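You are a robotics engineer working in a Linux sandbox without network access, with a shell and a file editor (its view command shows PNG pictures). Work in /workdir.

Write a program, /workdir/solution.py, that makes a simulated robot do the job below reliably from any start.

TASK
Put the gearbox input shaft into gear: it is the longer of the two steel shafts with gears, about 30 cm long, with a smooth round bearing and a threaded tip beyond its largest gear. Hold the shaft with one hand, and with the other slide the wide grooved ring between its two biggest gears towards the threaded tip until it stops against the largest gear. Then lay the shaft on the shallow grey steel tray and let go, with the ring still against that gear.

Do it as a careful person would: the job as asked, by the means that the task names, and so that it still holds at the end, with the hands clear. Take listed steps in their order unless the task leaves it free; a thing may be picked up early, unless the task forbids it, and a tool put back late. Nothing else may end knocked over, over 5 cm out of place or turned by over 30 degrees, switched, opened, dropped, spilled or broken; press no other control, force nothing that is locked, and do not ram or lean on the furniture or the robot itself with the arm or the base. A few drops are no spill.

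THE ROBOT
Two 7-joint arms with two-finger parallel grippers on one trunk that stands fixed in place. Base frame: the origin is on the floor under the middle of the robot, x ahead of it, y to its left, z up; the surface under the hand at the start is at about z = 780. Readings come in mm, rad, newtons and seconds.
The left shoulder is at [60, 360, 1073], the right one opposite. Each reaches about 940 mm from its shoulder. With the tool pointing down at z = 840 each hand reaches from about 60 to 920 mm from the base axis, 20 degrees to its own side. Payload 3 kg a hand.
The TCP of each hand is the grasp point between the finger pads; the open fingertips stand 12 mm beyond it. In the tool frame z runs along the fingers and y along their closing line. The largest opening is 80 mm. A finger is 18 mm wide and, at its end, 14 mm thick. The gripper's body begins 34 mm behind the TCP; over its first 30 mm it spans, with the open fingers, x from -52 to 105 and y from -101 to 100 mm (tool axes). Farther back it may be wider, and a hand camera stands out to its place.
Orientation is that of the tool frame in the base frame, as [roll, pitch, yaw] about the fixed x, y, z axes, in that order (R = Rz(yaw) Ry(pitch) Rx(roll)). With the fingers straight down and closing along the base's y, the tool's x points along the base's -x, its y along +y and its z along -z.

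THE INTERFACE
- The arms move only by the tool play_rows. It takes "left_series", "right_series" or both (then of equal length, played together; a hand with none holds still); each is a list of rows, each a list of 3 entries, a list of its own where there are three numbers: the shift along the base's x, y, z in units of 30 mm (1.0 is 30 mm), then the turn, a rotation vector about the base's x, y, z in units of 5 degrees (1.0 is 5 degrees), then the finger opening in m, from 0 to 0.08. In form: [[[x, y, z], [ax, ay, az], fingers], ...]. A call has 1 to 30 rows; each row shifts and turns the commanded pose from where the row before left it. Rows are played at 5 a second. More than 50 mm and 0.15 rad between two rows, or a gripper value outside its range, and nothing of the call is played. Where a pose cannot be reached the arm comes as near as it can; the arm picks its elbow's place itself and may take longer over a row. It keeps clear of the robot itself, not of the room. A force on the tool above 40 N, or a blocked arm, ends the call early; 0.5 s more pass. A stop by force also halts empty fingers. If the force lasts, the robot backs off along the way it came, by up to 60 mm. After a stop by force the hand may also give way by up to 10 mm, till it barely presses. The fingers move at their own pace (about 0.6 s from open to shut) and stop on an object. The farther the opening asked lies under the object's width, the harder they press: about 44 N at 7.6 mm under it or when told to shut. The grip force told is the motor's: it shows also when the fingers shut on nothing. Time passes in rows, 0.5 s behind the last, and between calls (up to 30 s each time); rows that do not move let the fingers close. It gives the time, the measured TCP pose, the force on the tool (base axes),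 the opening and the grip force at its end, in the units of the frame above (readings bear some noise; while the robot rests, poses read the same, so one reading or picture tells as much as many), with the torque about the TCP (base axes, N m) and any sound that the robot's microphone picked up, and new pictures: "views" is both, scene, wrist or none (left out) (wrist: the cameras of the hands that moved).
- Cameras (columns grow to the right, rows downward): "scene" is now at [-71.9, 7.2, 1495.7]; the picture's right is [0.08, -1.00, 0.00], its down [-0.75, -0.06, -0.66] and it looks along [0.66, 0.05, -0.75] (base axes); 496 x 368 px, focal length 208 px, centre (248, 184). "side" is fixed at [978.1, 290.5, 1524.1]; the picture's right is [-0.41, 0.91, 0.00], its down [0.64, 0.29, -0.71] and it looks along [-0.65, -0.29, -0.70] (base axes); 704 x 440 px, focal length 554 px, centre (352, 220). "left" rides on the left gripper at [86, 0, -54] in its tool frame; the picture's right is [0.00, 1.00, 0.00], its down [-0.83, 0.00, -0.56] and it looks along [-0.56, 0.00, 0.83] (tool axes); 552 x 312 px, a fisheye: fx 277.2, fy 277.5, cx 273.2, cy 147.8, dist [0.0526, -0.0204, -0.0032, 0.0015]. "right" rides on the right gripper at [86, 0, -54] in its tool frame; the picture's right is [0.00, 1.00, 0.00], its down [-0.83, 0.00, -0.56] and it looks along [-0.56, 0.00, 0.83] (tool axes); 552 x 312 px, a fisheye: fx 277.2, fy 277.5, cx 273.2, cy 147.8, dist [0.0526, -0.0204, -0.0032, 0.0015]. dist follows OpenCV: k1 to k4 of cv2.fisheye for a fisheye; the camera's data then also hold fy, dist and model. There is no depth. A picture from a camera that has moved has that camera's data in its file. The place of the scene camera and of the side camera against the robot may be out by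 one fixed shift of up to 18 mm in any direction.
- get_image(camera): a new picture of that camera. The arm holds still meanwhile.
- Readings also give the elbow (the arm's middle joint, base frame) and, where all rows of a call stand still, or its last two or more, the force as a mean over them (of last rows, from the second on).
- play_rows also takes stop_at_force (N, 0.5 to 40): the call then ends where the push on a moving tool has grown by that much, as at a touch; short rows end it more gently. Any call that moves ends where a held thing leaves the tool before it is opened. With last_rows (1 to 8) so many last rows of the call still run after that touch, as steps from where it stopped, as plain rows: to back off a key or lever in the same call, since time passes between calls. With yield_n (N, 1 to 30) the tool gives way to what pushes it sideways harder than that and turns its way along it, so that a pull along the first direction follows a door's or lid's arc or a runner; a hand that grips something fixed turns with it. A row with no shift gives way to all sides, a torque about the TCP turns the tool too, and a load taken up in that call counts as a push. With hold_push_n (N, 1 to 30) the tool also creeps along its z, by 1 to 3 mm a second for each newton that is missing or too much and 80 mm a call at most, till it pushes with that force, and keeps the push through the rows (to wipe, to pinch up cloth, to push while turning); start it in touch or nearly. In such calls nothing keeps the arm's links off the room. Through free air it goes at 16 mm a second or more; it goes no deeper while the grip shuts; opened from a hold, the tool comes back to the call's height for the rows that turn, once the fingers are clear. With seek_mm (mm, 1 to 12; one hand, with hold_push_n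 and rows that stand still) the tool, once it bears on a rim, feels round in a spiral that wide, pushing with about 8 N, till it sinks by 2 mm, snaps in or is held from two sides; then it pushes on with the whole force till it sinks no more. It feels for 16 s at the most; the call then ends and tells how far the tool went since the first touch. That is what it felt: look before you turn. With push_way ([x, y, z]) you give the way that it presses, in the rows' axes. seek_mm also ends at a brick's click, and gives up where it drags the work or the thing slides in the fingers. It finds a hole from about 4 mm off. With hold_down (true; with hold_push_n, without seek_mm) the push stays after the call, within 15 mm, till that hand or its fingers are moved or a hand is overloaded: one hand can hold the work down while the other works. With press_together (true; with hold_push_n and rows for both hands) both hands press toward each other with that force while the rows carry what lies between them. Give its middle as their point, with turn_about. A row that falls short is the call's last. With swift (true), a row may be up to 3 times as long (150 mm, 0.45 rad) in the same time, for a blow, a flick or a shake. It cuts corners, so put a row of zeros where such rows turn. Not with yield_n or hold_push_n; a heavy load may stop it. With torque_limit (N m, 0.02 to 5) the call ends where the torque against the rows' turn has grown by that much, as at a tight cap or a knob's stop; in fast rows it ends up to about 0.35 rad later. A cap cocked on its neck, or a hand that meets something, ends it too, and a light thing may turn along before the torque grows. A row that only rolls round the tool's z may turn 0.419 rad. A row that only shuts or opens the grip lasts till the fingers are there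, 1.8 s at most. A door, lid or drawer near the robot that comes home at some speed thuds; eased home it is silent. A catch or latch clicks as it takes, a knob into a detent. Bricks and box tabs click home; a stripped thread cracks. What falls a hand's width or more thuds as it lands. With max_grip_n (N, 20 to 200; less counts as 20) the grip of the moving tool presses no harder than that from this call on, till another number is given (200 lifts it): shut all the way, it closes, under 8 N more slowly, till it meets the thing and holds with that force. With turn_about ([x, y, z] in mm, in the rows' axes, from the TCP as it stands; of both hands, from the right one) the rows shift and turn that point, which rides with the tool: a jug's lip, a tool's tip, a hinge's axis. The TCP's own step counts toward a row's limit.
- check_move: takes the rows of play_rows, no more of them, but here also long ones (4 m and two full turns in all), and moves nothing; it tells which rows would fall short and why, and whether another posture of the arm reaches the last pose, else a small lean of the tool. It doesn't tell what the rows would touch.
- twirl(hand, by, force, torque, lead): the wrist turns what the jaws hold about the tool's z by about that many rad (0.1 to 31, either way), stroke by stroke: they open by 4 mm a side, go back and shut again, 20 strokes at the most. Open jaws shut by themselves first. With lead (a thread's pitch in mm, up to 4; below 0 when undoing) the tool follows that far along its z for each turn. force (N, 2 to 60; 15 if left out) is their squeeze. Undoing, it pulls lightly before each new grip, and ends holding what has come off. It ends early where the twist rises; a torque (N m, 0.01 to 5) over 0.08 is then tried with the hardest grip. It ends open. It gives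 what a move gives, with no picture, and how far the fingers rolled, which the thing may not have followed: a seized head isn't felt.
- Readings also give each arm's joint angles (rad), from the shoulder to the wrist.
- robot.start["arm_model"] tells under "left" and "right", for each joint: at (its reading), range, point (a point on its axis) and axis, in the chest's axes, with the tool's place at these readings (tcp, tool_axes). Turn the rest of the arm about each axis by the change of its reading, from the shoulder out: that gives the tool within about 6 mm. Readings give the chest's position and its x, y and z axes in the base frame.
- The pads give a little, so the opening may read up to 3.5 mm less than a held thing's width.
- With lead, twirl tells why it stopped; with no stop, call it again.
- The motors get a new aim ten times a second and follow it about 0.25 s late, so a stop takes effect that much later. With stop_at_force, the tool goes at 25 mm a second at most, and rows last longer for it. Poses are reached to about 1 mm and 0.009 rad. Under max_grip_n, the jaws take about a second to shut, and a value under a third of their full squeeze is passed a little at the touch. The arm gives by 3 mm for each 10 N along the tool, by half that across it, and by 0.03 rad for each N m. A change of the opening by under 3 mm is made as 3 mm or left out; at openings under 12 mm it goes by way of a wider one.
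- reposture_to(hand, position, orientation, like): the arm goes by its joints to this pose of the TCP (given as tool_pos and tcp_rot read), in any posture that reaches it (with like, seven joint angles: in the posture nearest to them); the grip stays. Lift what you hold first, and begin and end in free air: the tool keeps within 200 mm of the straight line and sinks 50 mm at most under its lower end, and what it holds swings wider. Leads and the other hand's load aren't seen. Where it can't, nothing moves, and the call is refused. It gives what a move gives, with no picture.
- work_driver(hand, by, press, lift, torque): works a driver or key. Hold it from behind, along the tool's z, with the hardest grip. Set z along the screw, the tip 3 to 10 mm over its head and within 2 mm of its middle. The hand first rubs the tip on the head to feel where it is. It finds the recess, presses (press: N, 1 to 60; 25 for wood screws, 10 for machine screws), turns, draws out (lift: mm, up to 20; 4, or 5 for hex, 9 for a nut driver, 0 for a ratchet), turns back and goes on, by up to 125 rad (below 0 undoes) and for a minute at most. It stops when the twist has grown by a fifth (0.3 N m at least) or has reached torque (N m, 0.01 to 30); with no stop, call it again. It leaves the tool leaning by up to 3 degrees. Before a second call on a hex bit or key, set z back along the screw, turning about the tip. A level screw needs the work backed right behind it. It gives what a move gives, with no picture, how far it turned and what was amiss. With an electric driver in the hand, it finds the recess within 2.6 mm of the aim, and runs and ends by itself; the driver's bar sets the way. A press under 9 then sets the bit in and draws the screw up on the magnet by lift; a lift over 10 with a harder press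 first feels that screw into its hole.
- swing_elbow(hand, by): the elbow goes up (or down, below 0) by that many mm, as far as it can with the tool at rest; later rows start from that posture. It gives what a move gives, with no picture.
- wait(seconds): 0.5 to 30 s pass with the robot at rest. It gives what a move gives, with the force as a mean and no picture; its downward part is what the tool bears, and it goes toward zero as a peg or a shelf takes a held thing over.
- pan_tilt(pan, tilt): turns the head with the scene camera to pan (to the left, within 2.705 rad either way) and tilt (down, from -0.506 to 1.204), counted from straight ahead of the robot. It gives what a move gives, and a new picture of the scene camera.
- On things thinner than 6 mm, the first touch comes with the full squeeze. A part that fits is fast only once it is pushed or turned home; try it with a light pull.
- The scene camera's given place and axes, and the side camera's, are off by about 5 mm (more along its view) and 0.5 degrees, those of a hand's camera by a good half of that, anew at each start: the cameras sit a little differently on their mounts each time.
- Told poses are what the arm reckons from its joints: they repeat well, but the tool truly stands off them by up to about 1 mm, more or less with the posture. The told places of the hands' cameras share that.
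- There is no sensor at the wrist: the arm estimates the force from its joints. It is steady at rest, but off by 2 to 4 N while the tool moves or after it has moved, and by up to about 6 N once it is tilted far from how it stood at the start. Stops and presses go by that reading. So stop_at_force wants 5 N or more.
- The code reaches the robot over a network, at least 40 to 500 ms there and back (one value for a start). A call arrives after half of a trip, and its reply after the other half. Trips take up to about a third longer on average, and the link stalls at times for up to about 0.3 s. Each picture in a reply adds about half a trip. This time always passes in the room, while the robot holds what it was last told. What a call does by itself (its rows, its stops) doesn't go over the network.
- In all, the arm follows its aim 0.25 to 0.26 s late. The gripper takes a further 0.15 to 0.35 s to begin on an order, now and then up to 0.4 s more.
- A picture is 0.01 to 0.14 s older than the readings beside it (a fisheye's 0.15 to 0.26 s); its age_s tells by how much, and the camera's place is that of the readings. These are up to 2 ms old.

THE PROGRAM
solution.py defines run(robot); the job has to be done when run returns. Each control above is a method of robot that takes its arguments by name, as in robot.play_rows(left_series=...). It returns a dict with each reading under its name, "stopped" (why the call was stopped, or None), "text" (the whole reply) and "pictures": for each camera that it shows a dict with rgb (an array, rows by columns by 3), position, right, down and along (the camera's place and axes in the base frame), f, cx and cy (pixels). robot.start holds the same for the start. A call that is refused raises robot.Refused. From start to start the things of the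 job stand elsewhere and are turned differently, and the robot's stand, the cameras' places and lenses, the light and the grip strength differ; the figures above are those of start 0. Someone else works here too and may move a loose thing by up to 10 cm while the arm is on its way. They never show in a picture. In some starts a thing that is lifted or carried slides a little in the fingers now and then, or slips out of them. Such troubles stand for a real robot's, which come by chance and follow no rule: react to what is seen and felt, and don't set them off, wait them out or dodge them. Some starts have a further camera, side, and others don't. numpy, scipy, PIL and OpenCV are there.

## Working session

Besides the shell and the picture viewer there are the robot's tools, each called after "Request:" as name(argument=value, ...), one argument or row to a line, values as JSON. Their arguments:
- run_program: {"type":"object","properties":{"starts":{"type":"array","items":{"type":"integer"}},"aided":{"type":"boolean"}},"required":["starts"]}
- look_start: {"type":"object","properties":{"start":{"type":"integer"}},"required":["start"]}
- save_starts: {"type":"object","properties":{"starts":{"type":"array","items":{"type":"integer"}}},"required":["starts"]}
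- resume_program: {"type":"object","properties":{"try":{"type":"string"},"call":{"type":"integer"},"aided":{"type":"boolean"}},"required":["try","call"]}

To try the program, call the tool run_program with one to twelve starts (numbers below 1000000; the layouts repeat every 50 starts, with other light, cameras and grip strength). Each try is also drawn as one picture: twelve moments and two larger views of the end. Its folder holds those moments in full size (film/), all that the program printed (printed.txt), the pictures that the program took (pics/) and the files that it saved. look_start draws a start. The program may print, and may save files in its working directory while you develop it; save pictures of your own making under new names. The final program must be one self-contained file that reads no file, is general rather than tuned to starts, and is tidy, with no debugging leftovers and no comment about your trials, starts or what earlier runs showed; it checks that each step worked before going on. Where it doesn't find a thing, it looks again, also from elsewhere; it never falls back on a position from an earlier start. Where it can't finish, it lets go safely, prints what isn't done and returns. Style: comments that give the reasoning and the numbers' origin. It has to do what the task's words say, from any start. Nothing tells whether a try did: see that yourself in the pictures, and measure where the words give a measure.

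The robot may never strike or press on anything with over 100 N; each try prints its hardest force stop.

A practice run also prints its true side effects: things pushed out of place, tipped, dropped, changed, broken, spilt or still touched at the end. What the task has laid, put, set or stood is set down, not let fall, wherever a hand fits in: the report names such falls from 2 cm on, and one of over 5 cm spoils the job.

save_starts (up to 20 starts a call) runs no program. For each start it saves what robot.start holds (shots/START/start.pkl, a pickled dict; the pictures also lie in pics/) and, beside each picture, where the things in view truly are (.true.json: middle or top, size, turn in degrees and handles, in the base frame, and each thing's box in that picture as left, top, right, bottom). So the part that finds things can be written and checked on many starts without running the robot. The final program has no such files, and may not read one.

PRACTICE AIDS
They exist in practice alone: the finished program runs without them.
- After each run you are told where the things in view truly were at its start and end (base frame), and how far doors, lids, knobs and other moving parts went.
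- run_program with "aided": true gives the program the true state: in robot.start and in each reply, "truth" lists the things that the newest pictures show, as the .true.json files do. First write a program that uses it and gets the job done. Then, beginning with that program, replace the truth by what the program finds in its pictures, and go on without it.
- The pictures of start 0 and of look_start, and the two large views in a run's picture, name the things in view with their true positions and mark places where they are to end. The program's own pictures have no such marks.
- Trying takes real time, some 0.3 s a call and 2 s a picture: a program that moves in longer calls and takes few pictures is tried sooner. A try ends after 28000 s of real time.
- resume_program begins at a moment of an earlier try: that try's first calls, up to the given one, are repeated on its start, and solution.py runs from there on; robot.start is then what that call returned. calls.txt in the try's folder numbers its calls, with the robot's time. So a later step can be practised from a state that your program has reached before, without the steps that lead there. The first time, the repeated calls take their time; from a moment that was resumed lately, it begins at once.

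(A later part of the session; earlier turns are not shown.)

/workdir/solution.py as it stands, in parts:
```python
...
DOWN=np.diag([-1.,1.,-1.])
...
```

```bash
cd /workdir; cat > dev/lib1.py <<'E'
import numpy as np, pickle, time
from scipy.spatial.transform import Rotation as Rot
UP=np.array([0,0,1.]); DOWN=np.diag([-1.,1.,-1.])
SHOULDER={'left':np.array([60.,360,1073]),'right':np.array([60.,-360,1073])}
def Rz(a): return Rot.from_euler('z',a,degrees=True).as_matrix()
def Ry(a): return Rot.from_euler('y',a,degrees=True).as_matrix()
def Rx(a): return Rot.from_euler('x',a,degrees=True).as_matrix()
def wrap(a,p=360): return (a+p/2)%p-p/2
CAM_P=np.array([86.,0,-54]); CAM_R=np.array([[0,1,0],[-0.827,0,-0.5625],[-0.5625,0,0.827]]).T
def tool(psi,tilt=0): return Rz(psi)@Ry(tilt)@DOWN
def yaw_of(R):
    q=Rot.from_matrix(R@DOWN).as_quat(); return wrap(2*np.degrees(np.arctan2(q[2],q[3])))
def frame(a,lean=0,roll=0,flip=False):
    x=a/np.linalg.norm(a); z=-UP+(UP@x)*x; z/=np.linalg.norm(z); y=np.cross(z,x)
    R=np.c_[x,y,z]@Rx(roll)@Ry(-lean)
    return R@Rz(180) if flip else R
def look_pose(target,dist,R): return np.array(target)-R@CAM_R[:,2]*dist-R@CAM_P
def extra(res):
    return [l[:90] for l in res['text'].split('\n') if not l.startswith(('time_s','left_','right_','chest','head pan','left joints','right joints','truth','stops so far'))]
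class B:
    def __init__(s,robot):
        s.r=robot; s.last=robot.start; s.open={h:(0.08 if robot.start[h+'_grasp_force']<5 else 0.0) for h in('left','right')}; s.log=[]; s.truth=robot.start.get('truth'); s.v=1
    def note(s,res,tag=''):
        if 'time_s' in res: s.last=res
        if res.get('truth'): s.truth=res['truth']
        s.log.append((tag,res)); return res
    def pose(s,h): return np.array(s.last[h+'_tool_pos']),Rot.from_euler('xyz',s.last[h+'_tcp_rot']).as_matrix()
    def say(s,h,tag):
        res=s.last
        if s.v and tag: print(tag,h[0],res['time_s'],res[h+'_tool_pos'],'F',res[h+'_wrist_force'],'T',res[h+'_ft_torque'],'w',res[h+'_gripper_width'],res[h+'_grasp_force'],*extra(res))
    def play(s,h,rows,tag='',**k):
        for i in range(0,len(rows),30):
            kk=dict(k)
            if i+30<len(rows): kk.pop('views',None)
            res=s.note(s.r.play_rows(**{h+'_series':rows[i:i+30]},**kk),tag)
            if res['stopped']: break
        s.say(h,tag); return res
    def rows(s,h,p,R,step=40,turn=7):
        p0,R0=s.pose(h); sg=1 if h=='left' else -1
        az=lambda q: np.degrees(np.arctan2(*(q-SHOULDER[h])[1::-1]))
        near=lambda y,c: c+wrap(y-c)
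        y0=near(yaw_of(R0),az(p0)+sg*np.degrees(s.last[h+'_joint angles'][6])); y1=near(yaw_of(R),az(p)-sg*45)
        t0=Rot.from_matrix(Rz(-y0)@R0@DOWN).as_rotvec(); t1=Rot.from_matrix(Rz(-y1)@R@DOWN).as_rotvec()
        n=max(1,int(np.ceil(max(np.linalg.norm(p-p0)/step,np.hypot(y1-y0,np.degrees(np.linalg.norm(t1-t0)))/turn))))
        out=[]; Rp=R0
        for i in range(1,n+1):
            f=i/n; Rn=Rz(y0+f*(y1-y0))@Rot.from_rotvec(t0+f*(t1-t0)).as_matrix()@DOWN
            out.append([((p-p0)/n/30).tolist(),(np.degrees(Rot.from_matrix(Rn@Rp.T).as_rotvec())/5).tolist(),s.open[h]]); Rp=Rn
        return out
    def still(s,h,n): return [[[0,0,0],[0,0,0],s.open[h]]]*n
    def go(s,h,p,R=None,step=40,turn=7,op=None,still=2,tag='',fine=False,**k):
        p=np.array(p,float)
        if R is None: R=s.pose(h)[1]
        if op is not None: s.open[h]=op
        res=s.play(h,s.rows(h,p,R,step,turn)+s.still(h,still),tag,**k)
        if fine and not res['stopped'] and np.linalg.norm(s.pose(h)[0]-p)>0.6: res=s.play(h,s.rows(h,p,R)+s.still(h,2),'')
        return res
    def shift(s,h,d,step=5,still=2,tag='',**k):
        d=np.array(d,float); n=max(1,int(np.ceil(np.linalg.norm(d)/step)))
        return s.play(h,[[(d/n/30).tolist(),[0,0,0],s.open[h]]]*n+s.still(h,still),tag,**k)
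    def grip(s,h,op,n=4,tag='grip',**k):
        s.open[h]=op; return s.play(h,s.still(h,n),tag,**k)
    def pic(s,cam,tag=''): return s.note(s.r.get_image(camera=cam),tag)
    def thing(s,name):
        t=s.truth
        if isinstance(t,dict): t=t['things']
        return [a for a in t if a['name']==name][0]
    def save(s,f='log.pkl'): pickle.dump(s.log,open(f,'wb'))
def shaft_truth(b):
    sl=b.thing('synchro sleeve'); a=np.array(sl['axis']); a/=np.linalg.norm(a)
    return np.array(sl['centre'])-a*sl['now'],a,sl['now']
def state(b,tag='',cam='scene'):
    if cam: b.pic(cam,tag)
    try:
        c,a,now=shaft_truth(b); print('   TRUTH',tag,np.round(c,1),'tilt',round(np.degrees(np.arcsin(a[2])),1),'yaw',round(np.degrees(np.arctan2(a[1],a[0])),1),'now',now)
    except Exception: print('   TRUTH none')
E
cat > dev/e7.py <<'E'
def run(robot):
    b=B(robot); L,Rr='left','right'
    c,a,now=shaft_truth(b)
    if now<4:
        RL=frame(a,lean=0,flip=True); pl=c-a*27-RL[:,2]*9
        RR=frame(a,lean=25); pr=c+a*73
        b.go(Rr,pr-RR[:,2]*80,RR,op=0.06,tag='over')
        b.go(L,pl-RL[:,2]*60,RL,tag='over',fine=True)
        b.go(L,pl,RL,step=5,tag='down',stop_at_force=12)
        w=b.grip(L,0.0)['left_gripper_width']
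        b.go(Rr,pr,RR,step=5,tag='down',stop_at_force=12)
        b.grip(Rr,0.0,n=6,yield_n=4)
        b.grip(L,0.071)
        b.shift(Rr,[0,0,4],tag='raise'); state(b)
        for i in range(8):
            r=b.shift(L,a*(8 if i==0 else 3),step=2,tag='push'); print('    R',r['right_tool_pos'],r['right_wrist_force'])
            if -np.array(r['left_wrist_force'])@a>21: break
        b.shift(L,-a*10,step=3,tag='back'); b.grip(L,0.08)
        b.shift(Rr,[0,0,-4],tag='lower'); b.grip(Rr,0.06)
        b.shift(Rr,-RR[:,2]*80,step=20,tag='off'); b.go(Rr,[350,-450,1100],tool(0))
        b.shift(L,[0,0,60],step=10); state(b)
    for s,lean,h,flip in TESTS:
        c,a,now=shaft_truth(b)
        R=frame(a,lean=lean,flip=flip); up=-frame(a)[:,2]; p=c+a*s-R[:,2]*h
        print('TEST',s,lean,h,flip); b.v=0
        b.go(L,p-a*5+up*60,R,fine=True)
        b.go(L,p-a*5+up*1,R,step=5,stop_at_force=10); b.v=1
        b.go(L,p,R,step=2,stop_at_force=8,tag='in'); b.grip(L,0.0)
        p0,R0=b.pose(L); R1=frame(a*[1,1,0],lean=lean,flip=flip)
        b.go(L,p0+[0,0,25],R1,step=4,turn=2,tag='lift',still=5); state(b); b.v=0
        b.shift(L,[30,60,0],step=15); b.shift(L,[-30,-60,0],step=15); b.v=1; b.shift(L,[0,0,0],tag='shaken'); state(b); b.v=0
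        b.go(L,p0+[0,0,-2],R0,step=3,turn=2); b.grip(L,0.08); b.shift(L,-a*4); b.shift(L,[0,0,60],step=10); state(b); b.v=1
    b.save()
TESTS=[(-15.5,0,8,True),(-17,-14,4,True),(-20,-14,4,True),(-17,-14,4,False)]
E
cat dev/lib1.py dev/e7.py > solution.py
```

```text
(no output)
```

Request:
run_program(
  starts=[3],
  aided=true,
)

```text
start 3: the program ran to its end; ended at 178 s after 91 calls; force stops 4, the hardest at 45 N; side effects: none; picture: runs/011_start3/film.png
truly, at the start (base frame, mm): input shaft middle [490.0, -153.0, 815.0], turned -90.0 degrees; synchro sleeve middle [446.0, -153.0, 820.0], slid to 0.0 (shut -5.0, open 5.0); steel parts tray middle [575.0, 233.0, 794.0], turned -112.0 degrees; third gear middle [466.0, -153.0, 818.0], turned to 0.2 degrees (shut 0.0, open 360.0); fourth gear middle [424.0, -152.0, 823.0], turned to 0.5 degrees (shut 0.0, open 360.0); ball bearing middle [404.0, -152.0, 826.0], turned -90.0 degrees; spacer collar middle [392.0, -151.0, 827.0], turned -90.0 degrees; flange bolt middle [853.0, 134.0, 786.0], turned 5.0 degrees; wire brush middle [685.0, 540.0, 800.0], turned -86.0 degrees; flange bolt middle [891.0, 167.0, 786.0], turned -30.0 degrees; long shift fork middle [871.0, 376.0, 807.0], turned -4.0 degrees; flange bolt middle [887.0, 109.0, 786.0], turned 70.0 degrees; flange bolt middle [919.0, 144.0, 786.0], turned 20.0 degrees; soft-faced mallet middle [807.0, -49.0, 795.0], turned -131.0 degrees
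truly, at the end (base frame, mm): input shaft middle [487.0, -126.0, 815.0], turned -89.0 degrees; synchro sleeve middle [439.0, -116.0, 820.0], slid to 5.0 (shut -5.0, open 5.0); steel parts tray middle [575.0, 233.0, 794.0], turned -112.0 degrees; spacer collar middle [391.0, -107.0, 826.0], turned -89.0 degrees; third gear middle [463.0, -121.0, 817.0], turned to -65.0 degrees (shut 0.0, open 360.0); ball bearing middle [403.0, -109.0, 825.0], turned -89.0 degrees; fourth gear middle [422.0, -113.0, 822.0], turned to 3.1 degrees (shut 0.0, open 360.0); soft-faced mallet middle [807.0, -49.0, 795.0], turned -131.0 degrees
truly, parts that move: synchro sleeve slides from -5 (shut) to 5 (open) mm: 0 at the start, 0 to 5 on the way, 5 at the end; third gear turns from 0 (shut) to 360 (open) degrees: 0.2 at the start, -93.1 to 0.4 on the way, -65 at the end; fourth gear turns from 0 (shut) to 360 (open) degrees: 0.5 at the start, 0.5 to 3.2 on the way, 3.1 at the end
11] w 60.3 0.1
   TRUTH  [ 443.  -153.9  819.4] tilt 6.9 yaw -178.8 now 5.0
TEST -15.5 0 8 True
in l 60.9 [459.5, -153.4, 825.5] F [0.0, 1.1, -0.8] T [-0.3, -0.05, 0.0] w 80.0 0.0
grip l 62.9 [459.6, -153.4, 825.6] F [1.3, -1.8, -0.1] T [-0.3, -0.05, -0.04] w 65.8 22.4
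lift l 66.3 [459.1, -153.3, 850.0] F [-2.4, 0.1, -18.8] T [-0.31, -0.3, -0.33] w 65.8 21.8
   TRUTH  [ 444.  -153.   842.8] tilt 2.9 yaw -179.4 now 5.0
shaken l 72.3 [459.2, -153.0, 849.9] F [-0.3, 0.0, -20.1] T [-0.01, 0.04, 0.01] w 65.8 22.1
   TRUTH  [ 444.  -153.   841.8] tilt 2.3 yaw -179.4 now 5.0
   TRUTH  [ 442.  -155.9  819.4] tilt 6.9 yaw -178.8 now 5.0
TEST -17 -14 4 True
in l 90.5 [460.2, -155.6, 820.7] F [-1.4, -0.8, -0.9] T [0.06, -0.2, -0.41] w 79.8 0.1
grip l 92.5 [460.2, -155.6, 820.7] F [-1.4, -0.8, -0.9] T [0.08, -0.21, -0.41] w 65.8 22.8
lift l 96.1 [462.5, -155.9, 855.5] F [0.3, 2.6, 16.7] T [0.36, -0.34, -0.14] w 40.9 21.9
   TRUTH  [ 442.  -155.9  819.4] tilt 6.9 yaw -178.8 now 5.0
shaken l 101.5 [445.5, -185.2, 861.5] F [-2.3, 0.1, 1.5] T [0.11, -0.29, -0.18] w 0.0 17.2
   TRUTH  [ 438.9 -142.7  819.4] tilt 6.9 yaw 172.4 now 5.0
   TRUTH  [ 443.9 -118.   819.4] tilt 6.9 yaw 168.9 now 5.0
TEST -20 -14 4 True
in l 119.4 [464.9, -122.7, 820.1] F [0.3, 0.7, -1.6] T [-0.15, -0.04, -0.11] w 80.0 0.0
grip l 121.4 [464.8, -122.4, 820.0] F [0.2, 0.7, -1.2] T [-0.11, -0.12, -0.08] w 65.8 22.0
lift l 124.0 [467.8, -124.6, 862.0] F [-1.9, 2.3, 17.2] T [0.03, -0.51, -0.27] w 12.8 0.0 stopped in row 9 (left hand): the held thing left the tool; the commanded pose is now the 
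   TRUTH  [ 443.9 -117.   819.4] tilt 6.9 yaw 168.3 now 5.0
shaken l 130.4 [468.3, -125.6, 862.6] F [0.3, -0.2, -0.3] T [-0.11, -0.05, -0.2] w 0.0 17.0
   TRUTH  [ 443.9 -117.   819.4] tilt 6.9 yaw 168.3 now 5.0
   TRUTH  [ 443.9 -117.   819.4] tilt 6.9 yaw 168.3 now 5.0
TEST -17 -14 4 False
in l 147.1 [469.7, -116.9, 886.2] F [-1.7, 1.5, -0.1] T [-0.26, -0.12, -0.21] w 80.0 0.0 stopped in row 4 (left hand): the force on the tool changed by as much as was asked (hand 
grip l 149.4 [469.5, -117.1, 886.1] F [-2.0, 1.3, 0.1] T [-0.25, -0.13, -0.19] w 0.0 17.3
lift l 157.5 [469.0, -117.3, 911.1] F [-3.6, 0.2, -0.2] T [0.02, -0.32, -0.17] w 0.0 17.3
   TRUTH  [ 443.9 -117.   819.4] tilt 6.9 yaw 168.3 now 5.0
shaken l 163.4 [469.5, -117.1, 911.1] F [-0.9, -0.1, 2.0] T [0.02, -0.23, -0.27] w 0.0 17.4
   TRUTH  [ 443.9 -117.   819.4] tilt 6.9 yaw 168.3 now 5.0
   TRUTH  [ 443.9 -117.   819.4] tilt 6.9 yaw 168.3 now 5.0
```

```bash
cd /workdir; cut -c1-250 runs/011_start3/printed.txt | head -40; cat runs/011_start3/calls.txt | sed -n 20,60p | cut -c1-200
```

```text
over r 2.2 [349.0, -151.3, 904.6] F [0.1, 0.6, -0.4] T [-0.07, -0.03, 0.01] w 60.0 0.1
over l 8.6 [482.1, -153.4, 886.3] F [-2.1, 1.7, -0.3] T [-0.04, -0.34, -0.15] w 80.0 0.0
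down l 14.1 [474.3, -153.6, 825.3] F [0.9, -1.0, 0.4] T [0.04, -0.04, -0.2] w 80.0 0.1
grip l 16.0 [474.3, -153.4, 825.4] F [1.0, -1.6, 0.6] T [0.08, 0.06, -0.32] w 63.6 22.3
down r 20.4 [373.5, -150.8, 827.7] F [-0.2, 1.3, 0.4] T [-0.2, 0.01, -0.07] w 60.0 0.1
grip r 22.9 [373.8, -151.0, 827.8] F [0.6, 0.0, 1.1] T [-0.28, -0.16, -0.06] w 26.6 22.2
grip l 24.7 [474.3, -153.5, 825.4] F [0.6, -1.4, 0.3] T [0.09, -0.03, -0.28] w 70.6 0.1
raise r 26.5 [372.7, -151.7, 830.2] F [-1.3, 1.1, -12.4] T [-0.2, 0.07, -0.22] w 26.6 22.2
   TRUTH  [ 445. -153.  822.] tilt 7.5 yaw 178.8 now 0.0
push l 29.1 [466.6, -153.9, 826.3] F [-0.4, -3.0, -2.0] T [0.34, 0.08, -0.17] w 70.6 0.1
    R [372.9, -151.7, 830.3] [-1.2, 0.9, -11.8]
push l 30.6 [464.5, -153.5, 827.1] F [3.5, -4.2, -4.6] T [0.27, 0.11, -0.08] w 70.6 0.1
    R [372.8, -151.5, 830.2] [-2.0, 1.1, -11.6]
push l 32.1 [463.5, -152.5, 826.8] F [6.7, -5.5, -3.6] T [0.36, 0.05, -0.13] w 70.3 0.0
    R [372.0, -151.3, 829.7] [-4.2, 0.5, -11.3]
push l 33.7 [462.0, -151.9, 826.9] F [11.6, -5.0, -6.2] T [0.27, -0.02, -0.12] w 70.3 0.0
    R [370.7, -151.0, 829.9] [-9.8, 1.2, -9.8]
push l 35.2 [457.6, -152.5, 827.6] F [6.7, -1.1, -3.0] T [0.07, 0.04, -0.1] w 70.5 0.0 heard: click
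    R [370.9, -151.2, 829.9] [-7.7, 0.3, -10.6]
push l 36.8 [456.4, -152.1, 827.7] F [13.6, -2.1, -6.0] T [-0.09, 0.13, -0.27] w 70.6 0.1
    R [370.0, -151.0, 829.8] [-11.0, 0.4, -9.5]
push l 38.3 [455.7, -151.9, 827.6] F [17.8, -3.5, -7.0] T [0.03, 0.07, -0.27] w 70.6 0.0
    R [368.8, -150.9, 829.7] [-14.7, 0.9, -8.6]
push l 39.8 [454.5, -151.5, 828.0] F [21.5, -4.6, -9.2] T [0.1, 0.09, -0.2] w 70.6 0.0
    R [367.9, -150.7, 829.9] [-18.6, 1.5, -7.5]
back l 41.8 [457.4, -152.8, 828.2] F [4.6, 0.1, -1.9] T [-0.02, -0.03, -0.24] w 70.3 0.1
grip l 43.7 [457.1, -154.0, 828.3] F [5.2, -1.6, -2.3] T [-0.1, -0.14, -0.46] w 79.6 0.0
lower r 45.0 [371.1, -150.4, 827.9] F [-10.4, -2.5, 0.2] T [0.1, -0.14, 0.03] w 26.2 22.2
grip r 47.0 [373.1, -151.0, 827.9] F [-0.4, -0.4, -1.1] T [0.04, 0.01, -0.15] w 60.3 0.1
off r 49.2 [347.8, -150.5, 904.3] F [2.9, 1.2, -0.1] T [-0.13, 0.25, -0.11] w 60.3 0.1
   TRUTH  [ 443.  -153.9  819.4] tilt 6.9 yaw -178.8 now 5.0
TEST -15.5 0 8 True
in l 60.9 [459.5, -153.4, 825.5] F [0.0, 1.1, -0.8] T [-0.3, -0.05, 0.0] w 80.0 0.0
grip l 62.9 [459.6, -153.4, 825.6] F [1.3, -1.8, -0.1] T [-0.3, -0.05, -0.04] w 65.8 22.4
lift l 66.3 [459.1, -153.3, 850.0] F [-2.4, 0.1, -18.8] T [-0.31, -0.3, -0.33] w 65.8 21.8
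   TRUTH  [ 444.  -153.   842.8] tilt 2.9 yaw -179.4 now 5.0
shaken l 72.3 [459.2, -153.0, 849.9] F [-0.3, 0.0, -20.1] T [-0.01, 0.04, 0.01] w 65.8 22.1
   TRUTH  [ 444.  -153.   841.8] tilt 2.3 yaw -179.4 now 5.0
   TRUTH  [ 442.  -155.9  819.4] tilt 6.9 yaw -178.8 now 5.0
TEST -17 -14 4 True
20 43.7 s play_rows
21 45.0 s play_rows
22 47.0 s play_rows
23 49.2 s play_rows
24 50.3 s play_rows
25 52.6 s play_rows
26 52.9 s get_image
27 54.3 s play_rows
28 55.7 s play_rows
29 59.2 s play_rows
30 60.9 s play_rows
31 62.9 s play_rows
32 66.3 s play_rows
33 66.6 s get_image
34 68.8 s play_rows
35 71.0 s play_rows
36 72.3 s play_rows
37 72.5 s get_image
38 75.6 s play_rows
39 78.2 s play_rows
40 79.5 s play_rows
41 81.8 s play_rows
42 82.1 s get_image
43 83.9 s play_rows
44 85.3 s play_rows
45 88.8 s play_rows
46 90.5 s play_rows
47 92.5 s play_rows
48 96.1 s play_rows
49 96.3 s get_image
50 98.1 s play_rows
51 100.2 s play_rows
52 101.5 s play_rows
53 101.8 s get_image
54 105.1 s play_rows
55 107.3 s play_rows
56 108.6 s play_rows
57 110.9 s play_rows
58 111.2 s get_image
59 112.8 s play_rows
60 114.2 s play_rows
```

View /workdir/runs/011_start3/film.png

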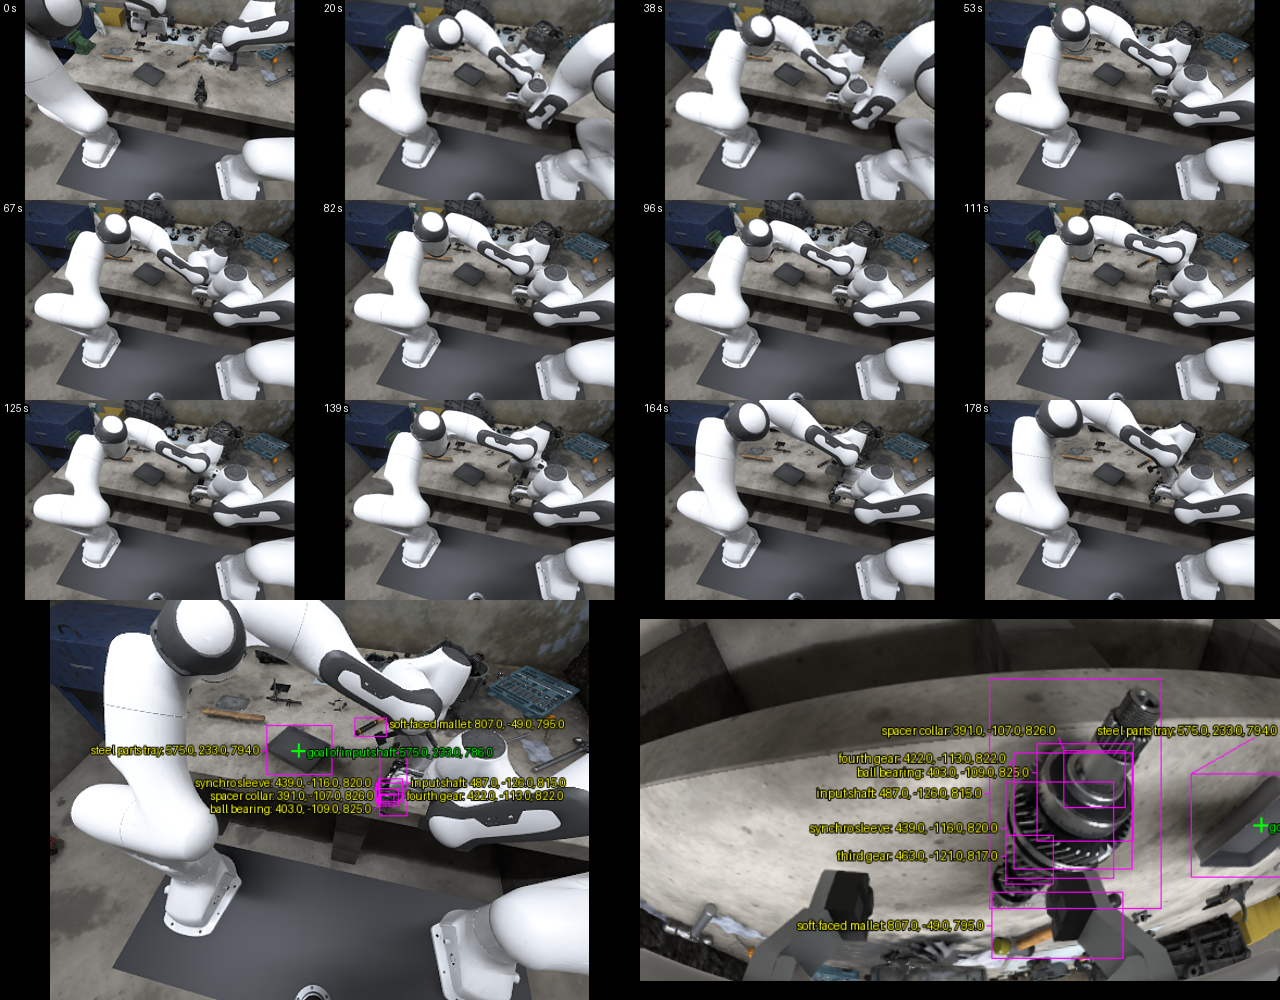

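```bash
cd /workdir; cat > dev/e8.py <<'E'
def run(robot):
    b=B(robot); L,Rr='left','right'; state(b)
    for s,lean,h,mode in [(-27,0,11,'press'),(-17,-14,4,'lift'),(-15.5,0,8,'lift'),(-20,0,8,'lift')]:
        c,a,now=shaft_truth(b)
        R=frame(a,lean=lean,flip=True); up=-frame(a)[:,2]; p=c+a*s-R[:,2]*h
        print('TEST',s,lean,h,mode); b.v=0
        b.go(L,p-a*5+up*60,R,fine=True)
        b.go(L,p-a*5+up*1,R,step=5,stop_at_force=10); b.v=1
        b.go(L,p,R,step=2,stop_at_force=8); b.grip(L,0.0)
        p0,R0=b.pose(L)
        if mode=='press':
            for i in range(6):
                r=b.shift(L,[0,0,-2.2],tag='press')
                if r['left_wrist_force'][2]>30: break
            b.v=0; b.grip(L,0.08)
        else:
            for i in range(6):
                r=b.shift(L,[0,0,3],tag='lift',still=3)
                if r['left_gripper_width']<60: break
            state(b); b.v=0
            b.go(L,p0+[0,0,-2],R0,step=3,turn=2,stop_at_force=25); b.grip(L,0.08)
        b.shift(L,-a*4); b.shift(L,[0,0,60],step=10); state(b); b.v=1
    b.save()
E
cat dev/lib1.py dev/e8.py > solution.py
```

```text
(no output)
```

Request:
resume_program(
  try="011_start3",
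  call=41,
  aided=true,
)

```text
start 3: the program ran to its end; ended at 190 s after 64 calls; force stops 0; side effects: none; picture: runs/012_start3/film.png
truly, at the start (base frame, mm): input shaft middle [490.0, -153.0, 815.0], turned -90.0 degrees; synchro sleeve middle [446.0, -153.0, 820.0], slid to 0.0 (shut -5.0, open 5.0); steel parts tray middle [575.0, 233.0, 794.0], turned -112.0 degrees; third gear middle [466.0, -153.0, 818.0], turned to 0.2 degrees (shut 0.0, open 360.0); fourth gear middle [424.0, -152.0, 823.0], turned to 0.5 degrees (shut 0.0, open 360.0); ball bearing middle [404.0, -152.0, 826.0], turned -90.0 degrees; spacer collar middle [392.0, -151.0, 827.0], turned -90.0 degrees; flange bolt middle [853.0, 134.0, 786.0], turned 5.0 degrees; wire brush middle [685.0, 540.0, 800.0], turned -86.0 degrees; flange bolt middle [891.0, 167.0, 786.0], turned -30.0 degrees; long shift fork middle [871.0, 376.0, 807.0], turned -4.0 degrees; flange bolt middle [887.0, 109.0, 786.0], turned 70.0 degrees; flange bolt middle [919.0, 144.0, 786.0], turned 20.0 degrees; soft-faced mallet middle [807.0, -49.0, 795.0], turned -131.0 degrees
truly, at the end (base frame, mm): input shaft middle [484.0, -154.0, 815.0], turned -88.0 degrees; synchro sleeve middle [436.0, -155.0, 820.0], slid to 5.0 (shut -5.0, open 5.0); steel parts tray middle [575.0, 233.0, 794.0], turned -112.0 degrees; third gear middle [460.0, -154.0, 817.0], turned to 7.9 degrees (shut 0.0, open 360.0); fourth gear middle [418.0, -155.0, 822.0], turned to 2.7 degrees (shut 0.0, open 360.0); spacer collar middle [386.0, -156.0, 826.0], turned -88.0 degrees; ball bearing middle [398.0, -155.0, 825.0], turned -88.0 degrees; soft-faced mallet middle [807.0, -49.0, 795.0], turned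 -131.0 degrees
truly, parts that move: synchro sleeve slides from -5 (shut) to 5 (open) mm: 0 at the start, 0 to 5 on the way, 5 at the end; third gear turns from 0 (shut) to 360 (open) degrees: 0.2 at the start, -2.4 to 8.8 on the way, 7.9 at the end; fourth gear turns from 0 (shut) to 360 (open) degrees: 0.5 at the start, 0.5 to 3.1 on the way, 2.7 at the end
21.6
press l 98.8 [470.4, -156.2, 824.7] F [-4.9, 5.8, 21.4] T [-0.11, -0.28, -0.1] w 63.6 21.9
   TRUTH  [ 442.  -155.9  819.4] tilt 6.9 yaw -178.8 now 5.0
TEST -17 -14 4 lift
grip l 114.5 [460.4, -155.4, 820.7] F [1.6, 0.2, 0.2] T [-0.1, 0.04, -0.25] w 65.8 22.1
lift l 116.1 [460.4, -155.4, 820.8] F [3.3, -0.6, -9.3] T [-0.1, 0.02, -0.24] w 65.8 22.3
lift l 117.6 [459.4, -155.4, 822.1] F [1.1, 0.4, -16.6] T [-0.01, 0.02, -0.3] w 65.8 22.0
lift l 119.2 [459.4, -155.2, 825.2] F [1.5, 0.3, -17.8] T [0.04, -0.19, -0.32] w 65.8 21.9
lift l 120.7 [459.9, -155.9, 830.9] F [-0.7, -0.9, -10.7] T [0.18, -0.11, -0.45] w 65.5 21.7
lift l 122.2 [459.9, -155.5, 832.5] F [2.2, -1.4, -12.3] T [0.16, -0.05, -0.42] w 65.0 20.2
lift l 123.8 [459.7, -155.5, 835.1] F [2.0, -1.6, -13.9] T [0.17, 0.01, -0.47] w 65.0 19.8
   TRUTH  [ 441.  -155.9  819.4] tilt 6.9 yaw -178.8 now 5.0
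   TRUTH  [ 441.  -155.9  819.4] tilt 6.9 yaw -178.8 now 5.0
TEST -15.5 0 8 lift
grip l 143.6 [457.3, -155.5, 825.2] F [-0.5, -2.0, -0.8] T [0.21, 0.02, -0.09] w 65.8 21.9
lift l 145.2 [457.3, -155.5, 825.2] F [0.1, -3.1, -9.6] T [0.22, -0.04, -0.07] w 65.8 21.8
lift l 146.7 [457.2, -155.2, 826.6] F [0.3, -2.6, -15.4] T [0.19, -0.07, -0.04] w 65.8 22.0
lift l 148.2 [457.1, -155.4, 830.9] F [-2.2, -2.8, -13.8] T [0.31, -0.41, -0.12] w 65.8 22.1
lift l 149.8 [457.1, -155.5, 834.2] F [-0.3, -1.0, -13.8] T [0.07, -0.16, -0.09] w 65.0 20.1
lift l 151.8 [457.8, -155.5, 840.8] F [-2.9, 2.5, -2.4] T [0.03, -0.28, -0.08] w 61.2 22.1
lift l 153.3 [457.8, -155.4, 840.8] F [-2.0, 0.0, -9.2] T [-0.01, -0.32, -0.08] w 61.2 21.9
   TRUTH  [ 441.  -155.9  819.4] tilt 6.9 yaw -178.8 now 5.0
   TRUTH  [ 441.  -155.9  819.4] tilt 6.9 yaw -178.8 now 5.0
TEST -20 0 8 lift
grip l 170.5 [462.8, -155.5, 825.1] F [0.6, 0.5, -1.3] T [-0.1, -0.21, -0.14] w 65.8 21.9
lift l 172.1 [462.8, -155.5, 825.1] F [0.8, -0.5, -10.4] T [-0.03, -0.25, -0.14] w 65.8 21.3
lift l 173.6 [462.5, -155.4, 826.4] F [0.1, 0.1, -16.2] T [-0.07, -0.21, -0.14] w 65.8 22.5
lift l 175.1 [462.6, -155.5, 829.2] F [0.7, -0.1, -16.4] T [-0.05, -0.1, -0.15] w 65.8 21.8
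lift l 177.2 [462.8, -155.2, 833.4] F [0.4, -0.4, -14.5] T [0.09, -0.07, -0.23] w 65.0 21.6
lift l 179.2 [463.3, -155.3, 840.9] F [0.3, 2.5, -1.6] T [-0.11, -0.19, -0.22] w 61.2 21.6
lift l 181.2 [463.2, -154.8, 843.7] F [0.7, 2.3, -1.0] T [-0.08, -0.19, -0.43] w 58.3 21.5
   TRUTH  [ 441.  -154.9  819.4] tilt 6.9 yaw -178.8 now 5.0
   TRUTH  [ 441.  -154.9  819.4] tilt 6.9 yaw -178.8 now 5.0
```

```bash
cd /workdir; cut -c1-250 runs/012_start3/printed.txt | head -12; for s in 3 5 1 12; do echo == $s; grep -E "^(grip|lift|work|raise|carry) left|TRUTH" runs/010_start$s/printed.txt | cut -c1-170 | sed -n 7,40p | grep -vE "^grip" | head -18; done
```

```text
   TRUTH  [ 442.  -155.9  819.4] tilt 6.9 yaw -178.8 now 5.0
TEST -27 0 11 press
grip l 90.8 [470.2, -155.5, 827.2] F [-2.0, 0.7, -1.4] T [-0.21, -0.45, -0.22] w 63.8 21.7
press l 92.1 [470.2, -155.5, 827.2] F [-2.8, 2.4, 3.0] T [-0.21, -0.41, -0.26] w 63.8 22.0
press l 93.4 [470.2, -155.5, 827.2] F [-3.8, 3.5, 7.4] T [-0.17, -0.41, -0.21] w 63.8 21.6
press l 94.8 [470.2, -155.7, 827.0] F [-4.5, 6.0, 13.6] T [-0.22, -0.34, -0.13] w 63.8 22.0
press l 96.1 [470.2, -156.0, 826.3] F [-4.8, 5.8, 16.6] T [-0.14, -0.33, -0.06] w 63.6 22.1
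press l 97.4 [470.3, -156.5, 826.1] F [-4.2, 6.0, 19.9] T [-0.16, -0.24, 0.02] w 63.6 21.6
press l 98.8 [470.4, -156.2, 824.7] F [-4.9, 5.8, 21.4] T [-0.11, -0.28, -0.1] w 63.6 21.9
   TRUTH  [ 442.  -155.9  819.4] tilt 6.9 yaw -178.8 now 5.0
TEST -17 -14 4 lift
grip l 114.5 [460.4, -155.4, 820.7] F [1.6, 0.2, 0.2] T [-0.1, 0.04, -0.25] w 65.8 22.1
== 3
   TRUTH  [([446.0, -153.0, 820.0], [-0.99, 0.02, 0.12], 0.0), ([575.0, 233.0, 794.0], -112.0, None)]
lift left t 41.0 err [-2.2  0.  -1.2] 0.54 F [-2.0, -1.0, -20.6] T [0.12, 0.15, -0.23] w 78.9 22.1 j7 0.974 []
   TRUTH  [([446.0, -153.0, 834.0], [-1.0, 0.02, 0.09], 0.0), ([575.0, 233.0, 794.0], -112.0, None)]
work left t 46.5 err [-1.8 -1.4 -0.8] 0.13 F [-2.4, 0.4, -17.2] T [-0.06, -0.16, -0.29] w 79.0 22.2 j7 -0.407 []
   TRUTH  [([518.0, -90.0, 832.0], [-0.18, 0.96, 0.21], 0.1), ([575.0, 233.0, 794.0], -112.0, None)]
   TRUTH  [([518.0, -90.0, 832.0], [-0.18, 0.96, 0.21], 0.1), ([575.0, 233.0, 794.0], -112.0, None)]
   TRUTH  [([518.0, -90.0, 832.0], [-0.18, 0.96, 0.21], 0.0), ([575.0, 233.0, 794.0], -112.0, None)]
   TRUTH  [([516.0, -79.0, 832.0], [-0.17, 0.96, 0.21], 0.1), ([575.0, 233.0, 794.0], -112.0, None)]
   TRUTH  [([515.0, -75.0, 831.0], [-0.18, 0.96, 0.2], 0.1), ([575.0, 233.0, 794.0], -112.0, None)]
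   TRUTH  [([517.0, -85.0, 831.0], [-0.18, 0.96, 0.2], 0.1), ([575.0, 233.0, 794.0], -112.0, None)]
   TRUTH  [([517.0, -85.0, 831.0], [-0.18, 0.96, 0.2], 0.1), ([575.0, 233.0, 794.0], -112.0, None)]
raise left t 74.6 err [-1.6 -1.  -0.6] 0.26 F [-2.1, -1.1, -17.5] T [0.08, -0.44, -0.26] w 79.0 21.8 j7 -0.421 []
carry left t 80.4 err [-0.8 -0.4 -0.5] 0.14 F [-0.4, -0.1, -18.2] T [-0.24, 0.0, -0.36] w 79.0 21.9 j7 -1.578 []
   TRUTH  [([580.0, 249.0, 852.0], [0.36, 0.88, 0.32], 0.1), ([587.0, 279.0, 794.0], -113.0, None)]
   TRUTH  [([580.0, 248.0, 852.0], [0.36, 0.88, 0.32], 0.1), ([587.0, 279.0, 794.0], -113.0, None)]
carry left t 84.7 err [-0.7 -0.3 -0.2] 0.46 F [0.5, 0.5, -17.1] T [-0.16, -0.12, -0.11] w 79.0 22.1 j7 -1.691 []
   TRUTH  [([593.0, 295.0, 852.0], [0.37, 0.87, 0.32], 0.1), ([603.0, 324.0, 794.0], -113.0, None)]
carry left t 86.9 err [-1.2 -1.1 -0.8] 0.19 F [-2.0, -0.7, -18.4] T [-0.04, -0.38, -0.31] w 79.0 22.2 j7 -1.772 []
== 5
   TRUTH  [([496.0, -202.0, 820.0], [-0.99, 0.02, 0.12], 0.0), ([622.0, 264.0, 794.0], -180.0, None)]
lift left t 40.3 err [-0.7 -1.3  0.2] 0.23 F [-0.3, -0.7, -15.5] T [0.3, 0.06, 0.06] w 79.0 23.1 j7 0.949 []
   TRUTH  [([497.0, -204.0, 833.0], [-0.98, 0.02, 0.22], 0.1), ([622.0, 264.0, 794.0], -180.0, None)]
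work left t 46.3 err [-1.2 -1.  -1. ] 0.47 F [1.2, -0.8, -14.0] T [0.09, -0.08, 0.14] w 79.0 23.1 j7 -0.476 []
   TRUTH  [([568.0, -90.0, 831.0], [-0.18, 0.96, 0.2], 0.1), ([622.0, 264.0, 794.0], -180.0, None)]
   TRUTH  [([568.0, -89.0, 831.0], [-0.18, 0.96, 0.2], 0.0), ([622.0, 264.0, 794.0], -180.0, None)]
   TRUTH  [([568.0, -89.0, 831.0], [-0.18, 0.96, 0.2], 0.1), ([622.0, 264.0, 794.0], -180.0, None)]
   TRUTH  [([566.0, -78.0, 830.0], [-0.17, 0.96, 0.2], 0.1), ([622.0, 264.0, 794.0], -180.0, None)]
   TRUTH  [([566.0, -74.0, 831.0], [-0.17, 0.96, 0.2], 0.0), ([622.0, 264.0, 794.0], -180.0, None)]
   TRUTH  [([567.0, -85.0, 831.0], [-0.17, 0.96, 0.2], 0.0), ([622.0, 264.0, 794.0], -180.0, None)]
   TRUTH  [([567.0, -85.0, 831.0], [-0.17, 0.96, 0.2], 0.0), ([622.0, 264.0, 794.0], -180.0, None)]
raise left t 73.1 err [-1.1 -1.3 -1.2] 0.26 F [1.4, -0.1, -17.8] T [0.09, 0.04, -0.05] w 79.0 23.5 j7 -0.489 []
carry left t 77.9 err [-15.2 -82.    7.5] 22.7 F [-4.0, 5.5, 9.6] T [0.17, 0.01, 0.1] w 3.1 7.3 j7 -2.162 ['stopped in row 20 (left hand): the held thing left the tool; t
   TRUTH  [([620.0, 178.0, 821.0], [0.92, 0.36, 0.12], 0.0), ([622.0, 310.0, 794.0], -174.0, None)]
   TRUTH  [([620.0, 177.0, 821.0], [0.92, 0.36, 0.12], 0.0), ([622.0, 310.0, 794.0], -174.0, None)]
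== 1
   TRUTH  [([546.0, -153.0, 820.0], [-0.99, 0.02, 0.12], 0.1), ([631.0, 258.0, 794.0], 93.0, None)]
lift left t 38.6 err [-1.  -0.4 -1.5] 0.44 F [0.3, -0.1, -19.0] T [0.08, 0.42, -0.11] w 79.0 25.1 j7 0.82 []
   TRUTH  [([546.0, -153.0, 834.0], [-1.0, 0.02, 0.1], 0.0), ([631.0, 258.0, 794.0], 93.0, None)]
work left t 43.7 err [-0.9  0.5 -1.5] 0.37 F [-0.3, 0.3, -17.9] T [-0.12, 0.11, -0.05] w 79.0 25.5 j7 -0.567 []
   TRUTH  [([618.0, -87.0, 831.0], [-0.17, 0.96, 0.2], 0.0), ([631.0, 258.0, 794.0], 93.0, None)]
   TRUTH  [([618.0, -87.0, 831.0], [-0.18, 0.96, 0.2], 0.0), ([631.0, 258.0, 794.0], 93.0, None)]
   TRUTH  [([618.0, -87.0, 831.0], [-0.18, 0.96, 0.2], 0.0), ([631.0, 258.0, 794.0], 93.0, None)]
   TRUTH  [([616.0, -75.0, 831.0], [-0.18, 0.96, 0.2], 0.1), ([631.0, 258.0, 794.0], 93.0, None)]
   TRUTH  [([616.0, -72.0, 831.0], [-0.17, 0.96, 0.2], 0.0), ([631.0, 258.0, 794.0], 93.0, None)]
   TRUTH  [([618.0, -82.0, 831.0], [-0.17, 0.96, 0.2], 0.1), ([631.0, 258.0, 794.0], 93.0, None)]
   TRUTH  [([618.0, -82.0, 831.0], [-0.17, 0.96, 0.2], 0.0), ([631.0, 258.0, 794.0], 93.0, None)]
raise left t 70.3 err [-1.   0.3 -0.3] 0.15 F [0.9, -0.6, -18.7] T [0.14, 0.4, -0.18] w 79.0 25.1 j7 -0.572 []
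carry left t 76.2 err [-0.7  1.8 -0.4] 0.41 F [-0.6, 0.2, -15.6] T [0.05, 0.01, -0.02] w 79.0 25.4 j7 -1.243 []
   TRUTH  [([629.0, 279.0, 853.0], [-0.06, 0.94, 0.33], 0.1), ([630.0, 310.0, 794.0], 93.0, None)]
   TRUTH  [([628.0, 278.0, 853.0], [-0.05, 0.94, 0.33], 0.1), ([630.0, 310.0, 794.0], 93.0, None)]
carry left t 80.1 err [-1.4  1.9 -0.1] 0.24 F [-1.6, 1.0, -17.7] T [-0.03, -0.02, -0.1] w 79.0 25.4 j7 -1.351 []
   TRUTH  [([628.0, 331.0, 853.0], [-0.05, 0.94, 0.32], 0.1), ([629.0, 362.0, 794.0], 93.0, None)]
carry left t 81.9 err [-0.9  1.5  0. ] 0.25 F [-0.4, -1.5, -18.4] T [0.14, 0.03, -0.04] w 79.0 24.8 j7 -1.447 []
== 12
   TRUTH  [([496.0, -203.0, 820.0], [-0.99, 0.02, 0.12], 0.0), ([667.0, 165.0, 794.0], -36.0, None)]
lift left t 40.5 err [0.1 0.3 0.1] 0.12 F [1.3, 2.3, -18.1] T [-0.18, 0.31, 0.16] w 78.9 42.1 j7 0.916 []
   TRUTH  [([496.0, -204.0, 834.0], [-0.97, 0.02, 0.23], 0.1), ([667.0, 165.0, 794.0], -36.0, None)]
work left t 45.7 err [1.  0.2 0.3] 0.22 F [2.3, -0.3, -15.8] T [-0.35, 0.1, 0.22] w 78.9 42.3 j7 -0.518 []
   TRUTH  [([570.0, -87.0, 834.0], [-0.17, 0.96, 0.22], 0.1), ([667.0, 165.0, 794.0], -36.0, None)]
   TRUTH  [([570.0, -87.0, 834.0], [-0.17, 0.96, 0.22], 0.0), ([667.0, 165.0, 794.0], -36.0, None)]
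   TRUTH  [([570.0, -87.0, 833.0], [-0.17, 0.96, 0.22], 0.1), ([667.0, 165.0, 794.0], -36.0, None)]
   TRUTH  [([568.0, -76.0, 834.0], [-0.17, 0.96, 0.22], 0.1), ([667.0, 165.0, 794.0], -36.0, None)]
   TRUTH  [([567.0, -71.0, 834.0], [-0.17, 0.96, 0.22], 0.1), ([667.0, 165.0, 794.0], -36.0, None)]
   TRUTH  [([569.0, -82.0, 833.0], [-0.17, 0.96, 0.22], 0.1), ([667.0, 165.0, 794.0], -36.0, None)]
   TRUTH  [([569.0, -82.0, 833.0], [-0.17, 0.96, 0.22], 0.0), ([667.0, 165.0, 794.0], -36.0, None)]
raise left t 73.1 err [1.  0.9 0.1] 0.23 F [3.3, 0.6, -19.4] T [0.09, 0.37, -0.02] w 78.9 42.1 j7 -0.531 []
carry left t 78.0 err [1.9 0.5 0.1] 0.23 F [1.7, 2.3, -16.9] T [-0.09, 0.24, 0.12] w 78.9 41.8 j7 -0.271 []
   TRUTH  [([653.0, 177.0, 857.0], [-0.76, 0.55, 0.35], 0.1), ([684.0, 232.0, 794.0], -16.0, None)]
   TRUTH  [([653.0, 177.0, 857.0], [-0.76, 0.55, 0.35], 0.1), ([684.0, 232.0, 794.0], -16.0, None)]
carry left t 84.4 err [-24.4 -31.    0.9] 91.11 F [0.2, 0.8, -0.6] T [0.01, -0.01, 0.07] w 0.0 30.8 j7 -1.424 ['stopped in row 18 (left hand): the held thing left the too
   TRUTH  [([695.0, 214.0, 823.0], [0.22, 0.97, -0.01], -0.0), ([681.0, 225.0, 794.0], -14.0, None)]
```

```bash
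cd /workdir; cat > dev/e9.py <<'E'
def both(b,path,tag='',still=2,**k):
    """path: list of {hand:(p,R)} poses, first = now"""
    rows={h:[] for h in('left','right')}
    for A,Bb in zip(path[:-1],path[1:]):
        for h in rows: rows[h].append([((Bb[h][0]-A[h][0])/30).tolist(),(np.degrees(Rot.from_matrix(Bb[h][1]@A[h][1].T).as_rotvec())/5).tolist(),b.open[h]])
    for h in rows: rows[h]+=b.still(h,still)
    for i in range(0,len(rows['left']),30):
        kk=dict(k)
        if i+30<len(rows['left']): kk.pop('views',None)
        res=b.note(b.r.play_rows(left_series=rows['left'][i:i+30],right_series=rows['right'][i:i+30],**kk),tag)
        if res['stopped'] or 'reach' in res['text']: break
    b.say('left',tag); b.say('right',tag); return res
def carry(b,d,dyaw,about,dlean=0,step=12,tag='',**k):
    P={h:b.pose(h) for h in('left','right')}
    n=int(np.ceil(max(1,np.linalg.norm(d)/step,abs(dyaw)/3)))
    path=[]
    for i in range(n+1):
        f=i/n; Q=Rz(dyaw*f)
        path.append({h:(about+np.array(d)*f+Q@(P[h][0]-about),Q@P[h][1]@Ry(-dlean*f if h=='right' else 0)) for h in P})
    return both(b,path,tag,**k)
def run(robot):
    b=B(robot); L,Rr='left','right'
    c,a,now=shaft_truth(b); tray=b.thing('steel parts tray')
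    up=-frame(a)[:,2]
    RL=frame(a,lean=22); pl=c+a*74
    RR=frame(a,lean=-3,flip=True); pr=c-a*27+up*9
    b.go(Rr,[650,-400,1100],tool(90),tag='aside')
    b.go(L,pl-RL[:,2]*90,RL,op=0.06,tag='over',views='both')
    b.go(L,pl,RL,step=5,tag='down',stop_at_force=12)
    b.grip(L,0.0)
    b.shift(L,[0,0,6],tag='raise'); state(b,cam='left')
    c,a,now=shaft_truth(b); pr=c-a*27+up*9
    b.go(Rr,pr+up*120-a*60,RR,tag='near',views='both')
    b.go(Rr,pr+up*60,RR,tag='over',fine=True,views='both')
    b.go(Rr,pr,RR,step=5,tag='down',stop_at_force=12)
    b.grip(Rr,0.0,n=6); b.grip(Rr,0.071)
    for i in range(8):
        r=b.shift(Rr,a*(8 if i==0 else 3),step=2,tag='push'); print('    L',r['left_tool_pos'],r['left_wrist_force'])
        if -np.array(r['right_wrist_force'])@a>18: break
    b.shift(Rr,-a*16,step=3,tag='back'); b.grip(Rr,0.08)
    b.shift(Rr,up*70-a*10,step=10,views='both',tag='up'); state(b,cam=None)
    b.shift(L,[0,0,-6],tag='lower'); b.grip(L,0.06); state(b,cam='right')
    c,a,now=shaft_truth(b)
    RL=frame(a,lean=17); b.go(L,c+a*74-up*2,RL,step=3,tag='regrip',fine=True); b.grip(L,0.0)
    RR=frame(a,lean=0,flip=True); pr=c-a*176
    b.go(Rr,pr+up*90,RR,op=0.06,tag='far',fine=True,views='both')
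    for dep in DEPTHS:
        b.go(Rr,pr-up*dep,RR,step=5,tag='down',stop_at_force=12); b.grip(Rr,0.0,tag='depth%d'%dep)
        if dep!=DEPTHS[-1]: b.grip(Rr,0.04,tag='')
    P={h:b.pose(h) for h in(L,Rr)}; dz=P[L][0][2]-P[Rr][0][2]
    z=832; n=10
    both(b,[{h:(P[h][0]+UP*(z-(2 if h==L else DEPTHS[-1])-P[h][0][2])*i/n,P[h][1]) for h in P} for i in range(n+1)],'lift',views='both'); state(b,cam=None)
    T=np.array(tray['centre']); cand=[tray['yaw']+k+j for k in(0,37,-37) for j in(0,180)]
    th=[t for t in (wrap(t+130)-130 for t in cand) if -185<=t<=-75][0]; print('theta',th,tray['yaw'])
    def mid(): 
        u=b.pose(L)[0]-b.pose(Rr)[0]; u[2]=0; u/=np.linalg.norm(u); return b.pose(L)[0]-u*74,np.degrees(np.arctan2(-u[1],-u[0]))
    m,t0=mid(); carry(b,[c[0]+70-m[0],-60-m[1],0],-90-t0,m,dlean=10,tag='turn',views='both'); state(b,cam=None)
    carry(b,[0,0,28],0,m,step=5,tag='raise')
    u=-np.array([np.cos(np.radians(th)),np.sin(np.radians(th)),0]); G=T+u*(12 if abs(wrap(th-tray['yaw'],180))<5 else 3)
    m,t0=mid(); carry(b,[G[0]-m[0],G[1]-m[1],0],wrap(th-t0),m,dlean=10,tag='carry',views='both'); state(b,cam=None)
    carry(b,[0,0,-30],0,m,step=4,tag='lower',stop_at_force=10)
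    for i in range(10):
        go={h:b.last[h+'_wrist_force'][2]<0 for h in(L,Rr)}
        if not any(go.values()): break
        P={h:b.pose(h) for h in(L,Rr)}
        both(b,[P,{h:(P[h][0]-UP*2*go[h],P[h][1]) for h in P}],'settle')
    b.open={L:0.06,Rr:0.06}; P={h:b.pose(h) for h in(L,Rr)}; both(b,[P]*4,'open',views='both'); state(b,cam=None)
    carry(b,[0,0,100],0,m,step=10,tag='off',views='both'); state(b,cam=None)
    b.save()
DEPTHS=[0,8,12,15,4]
E
cat dev/lib1.py dev/e9.py > solution.py
```

```text
(no output)
```

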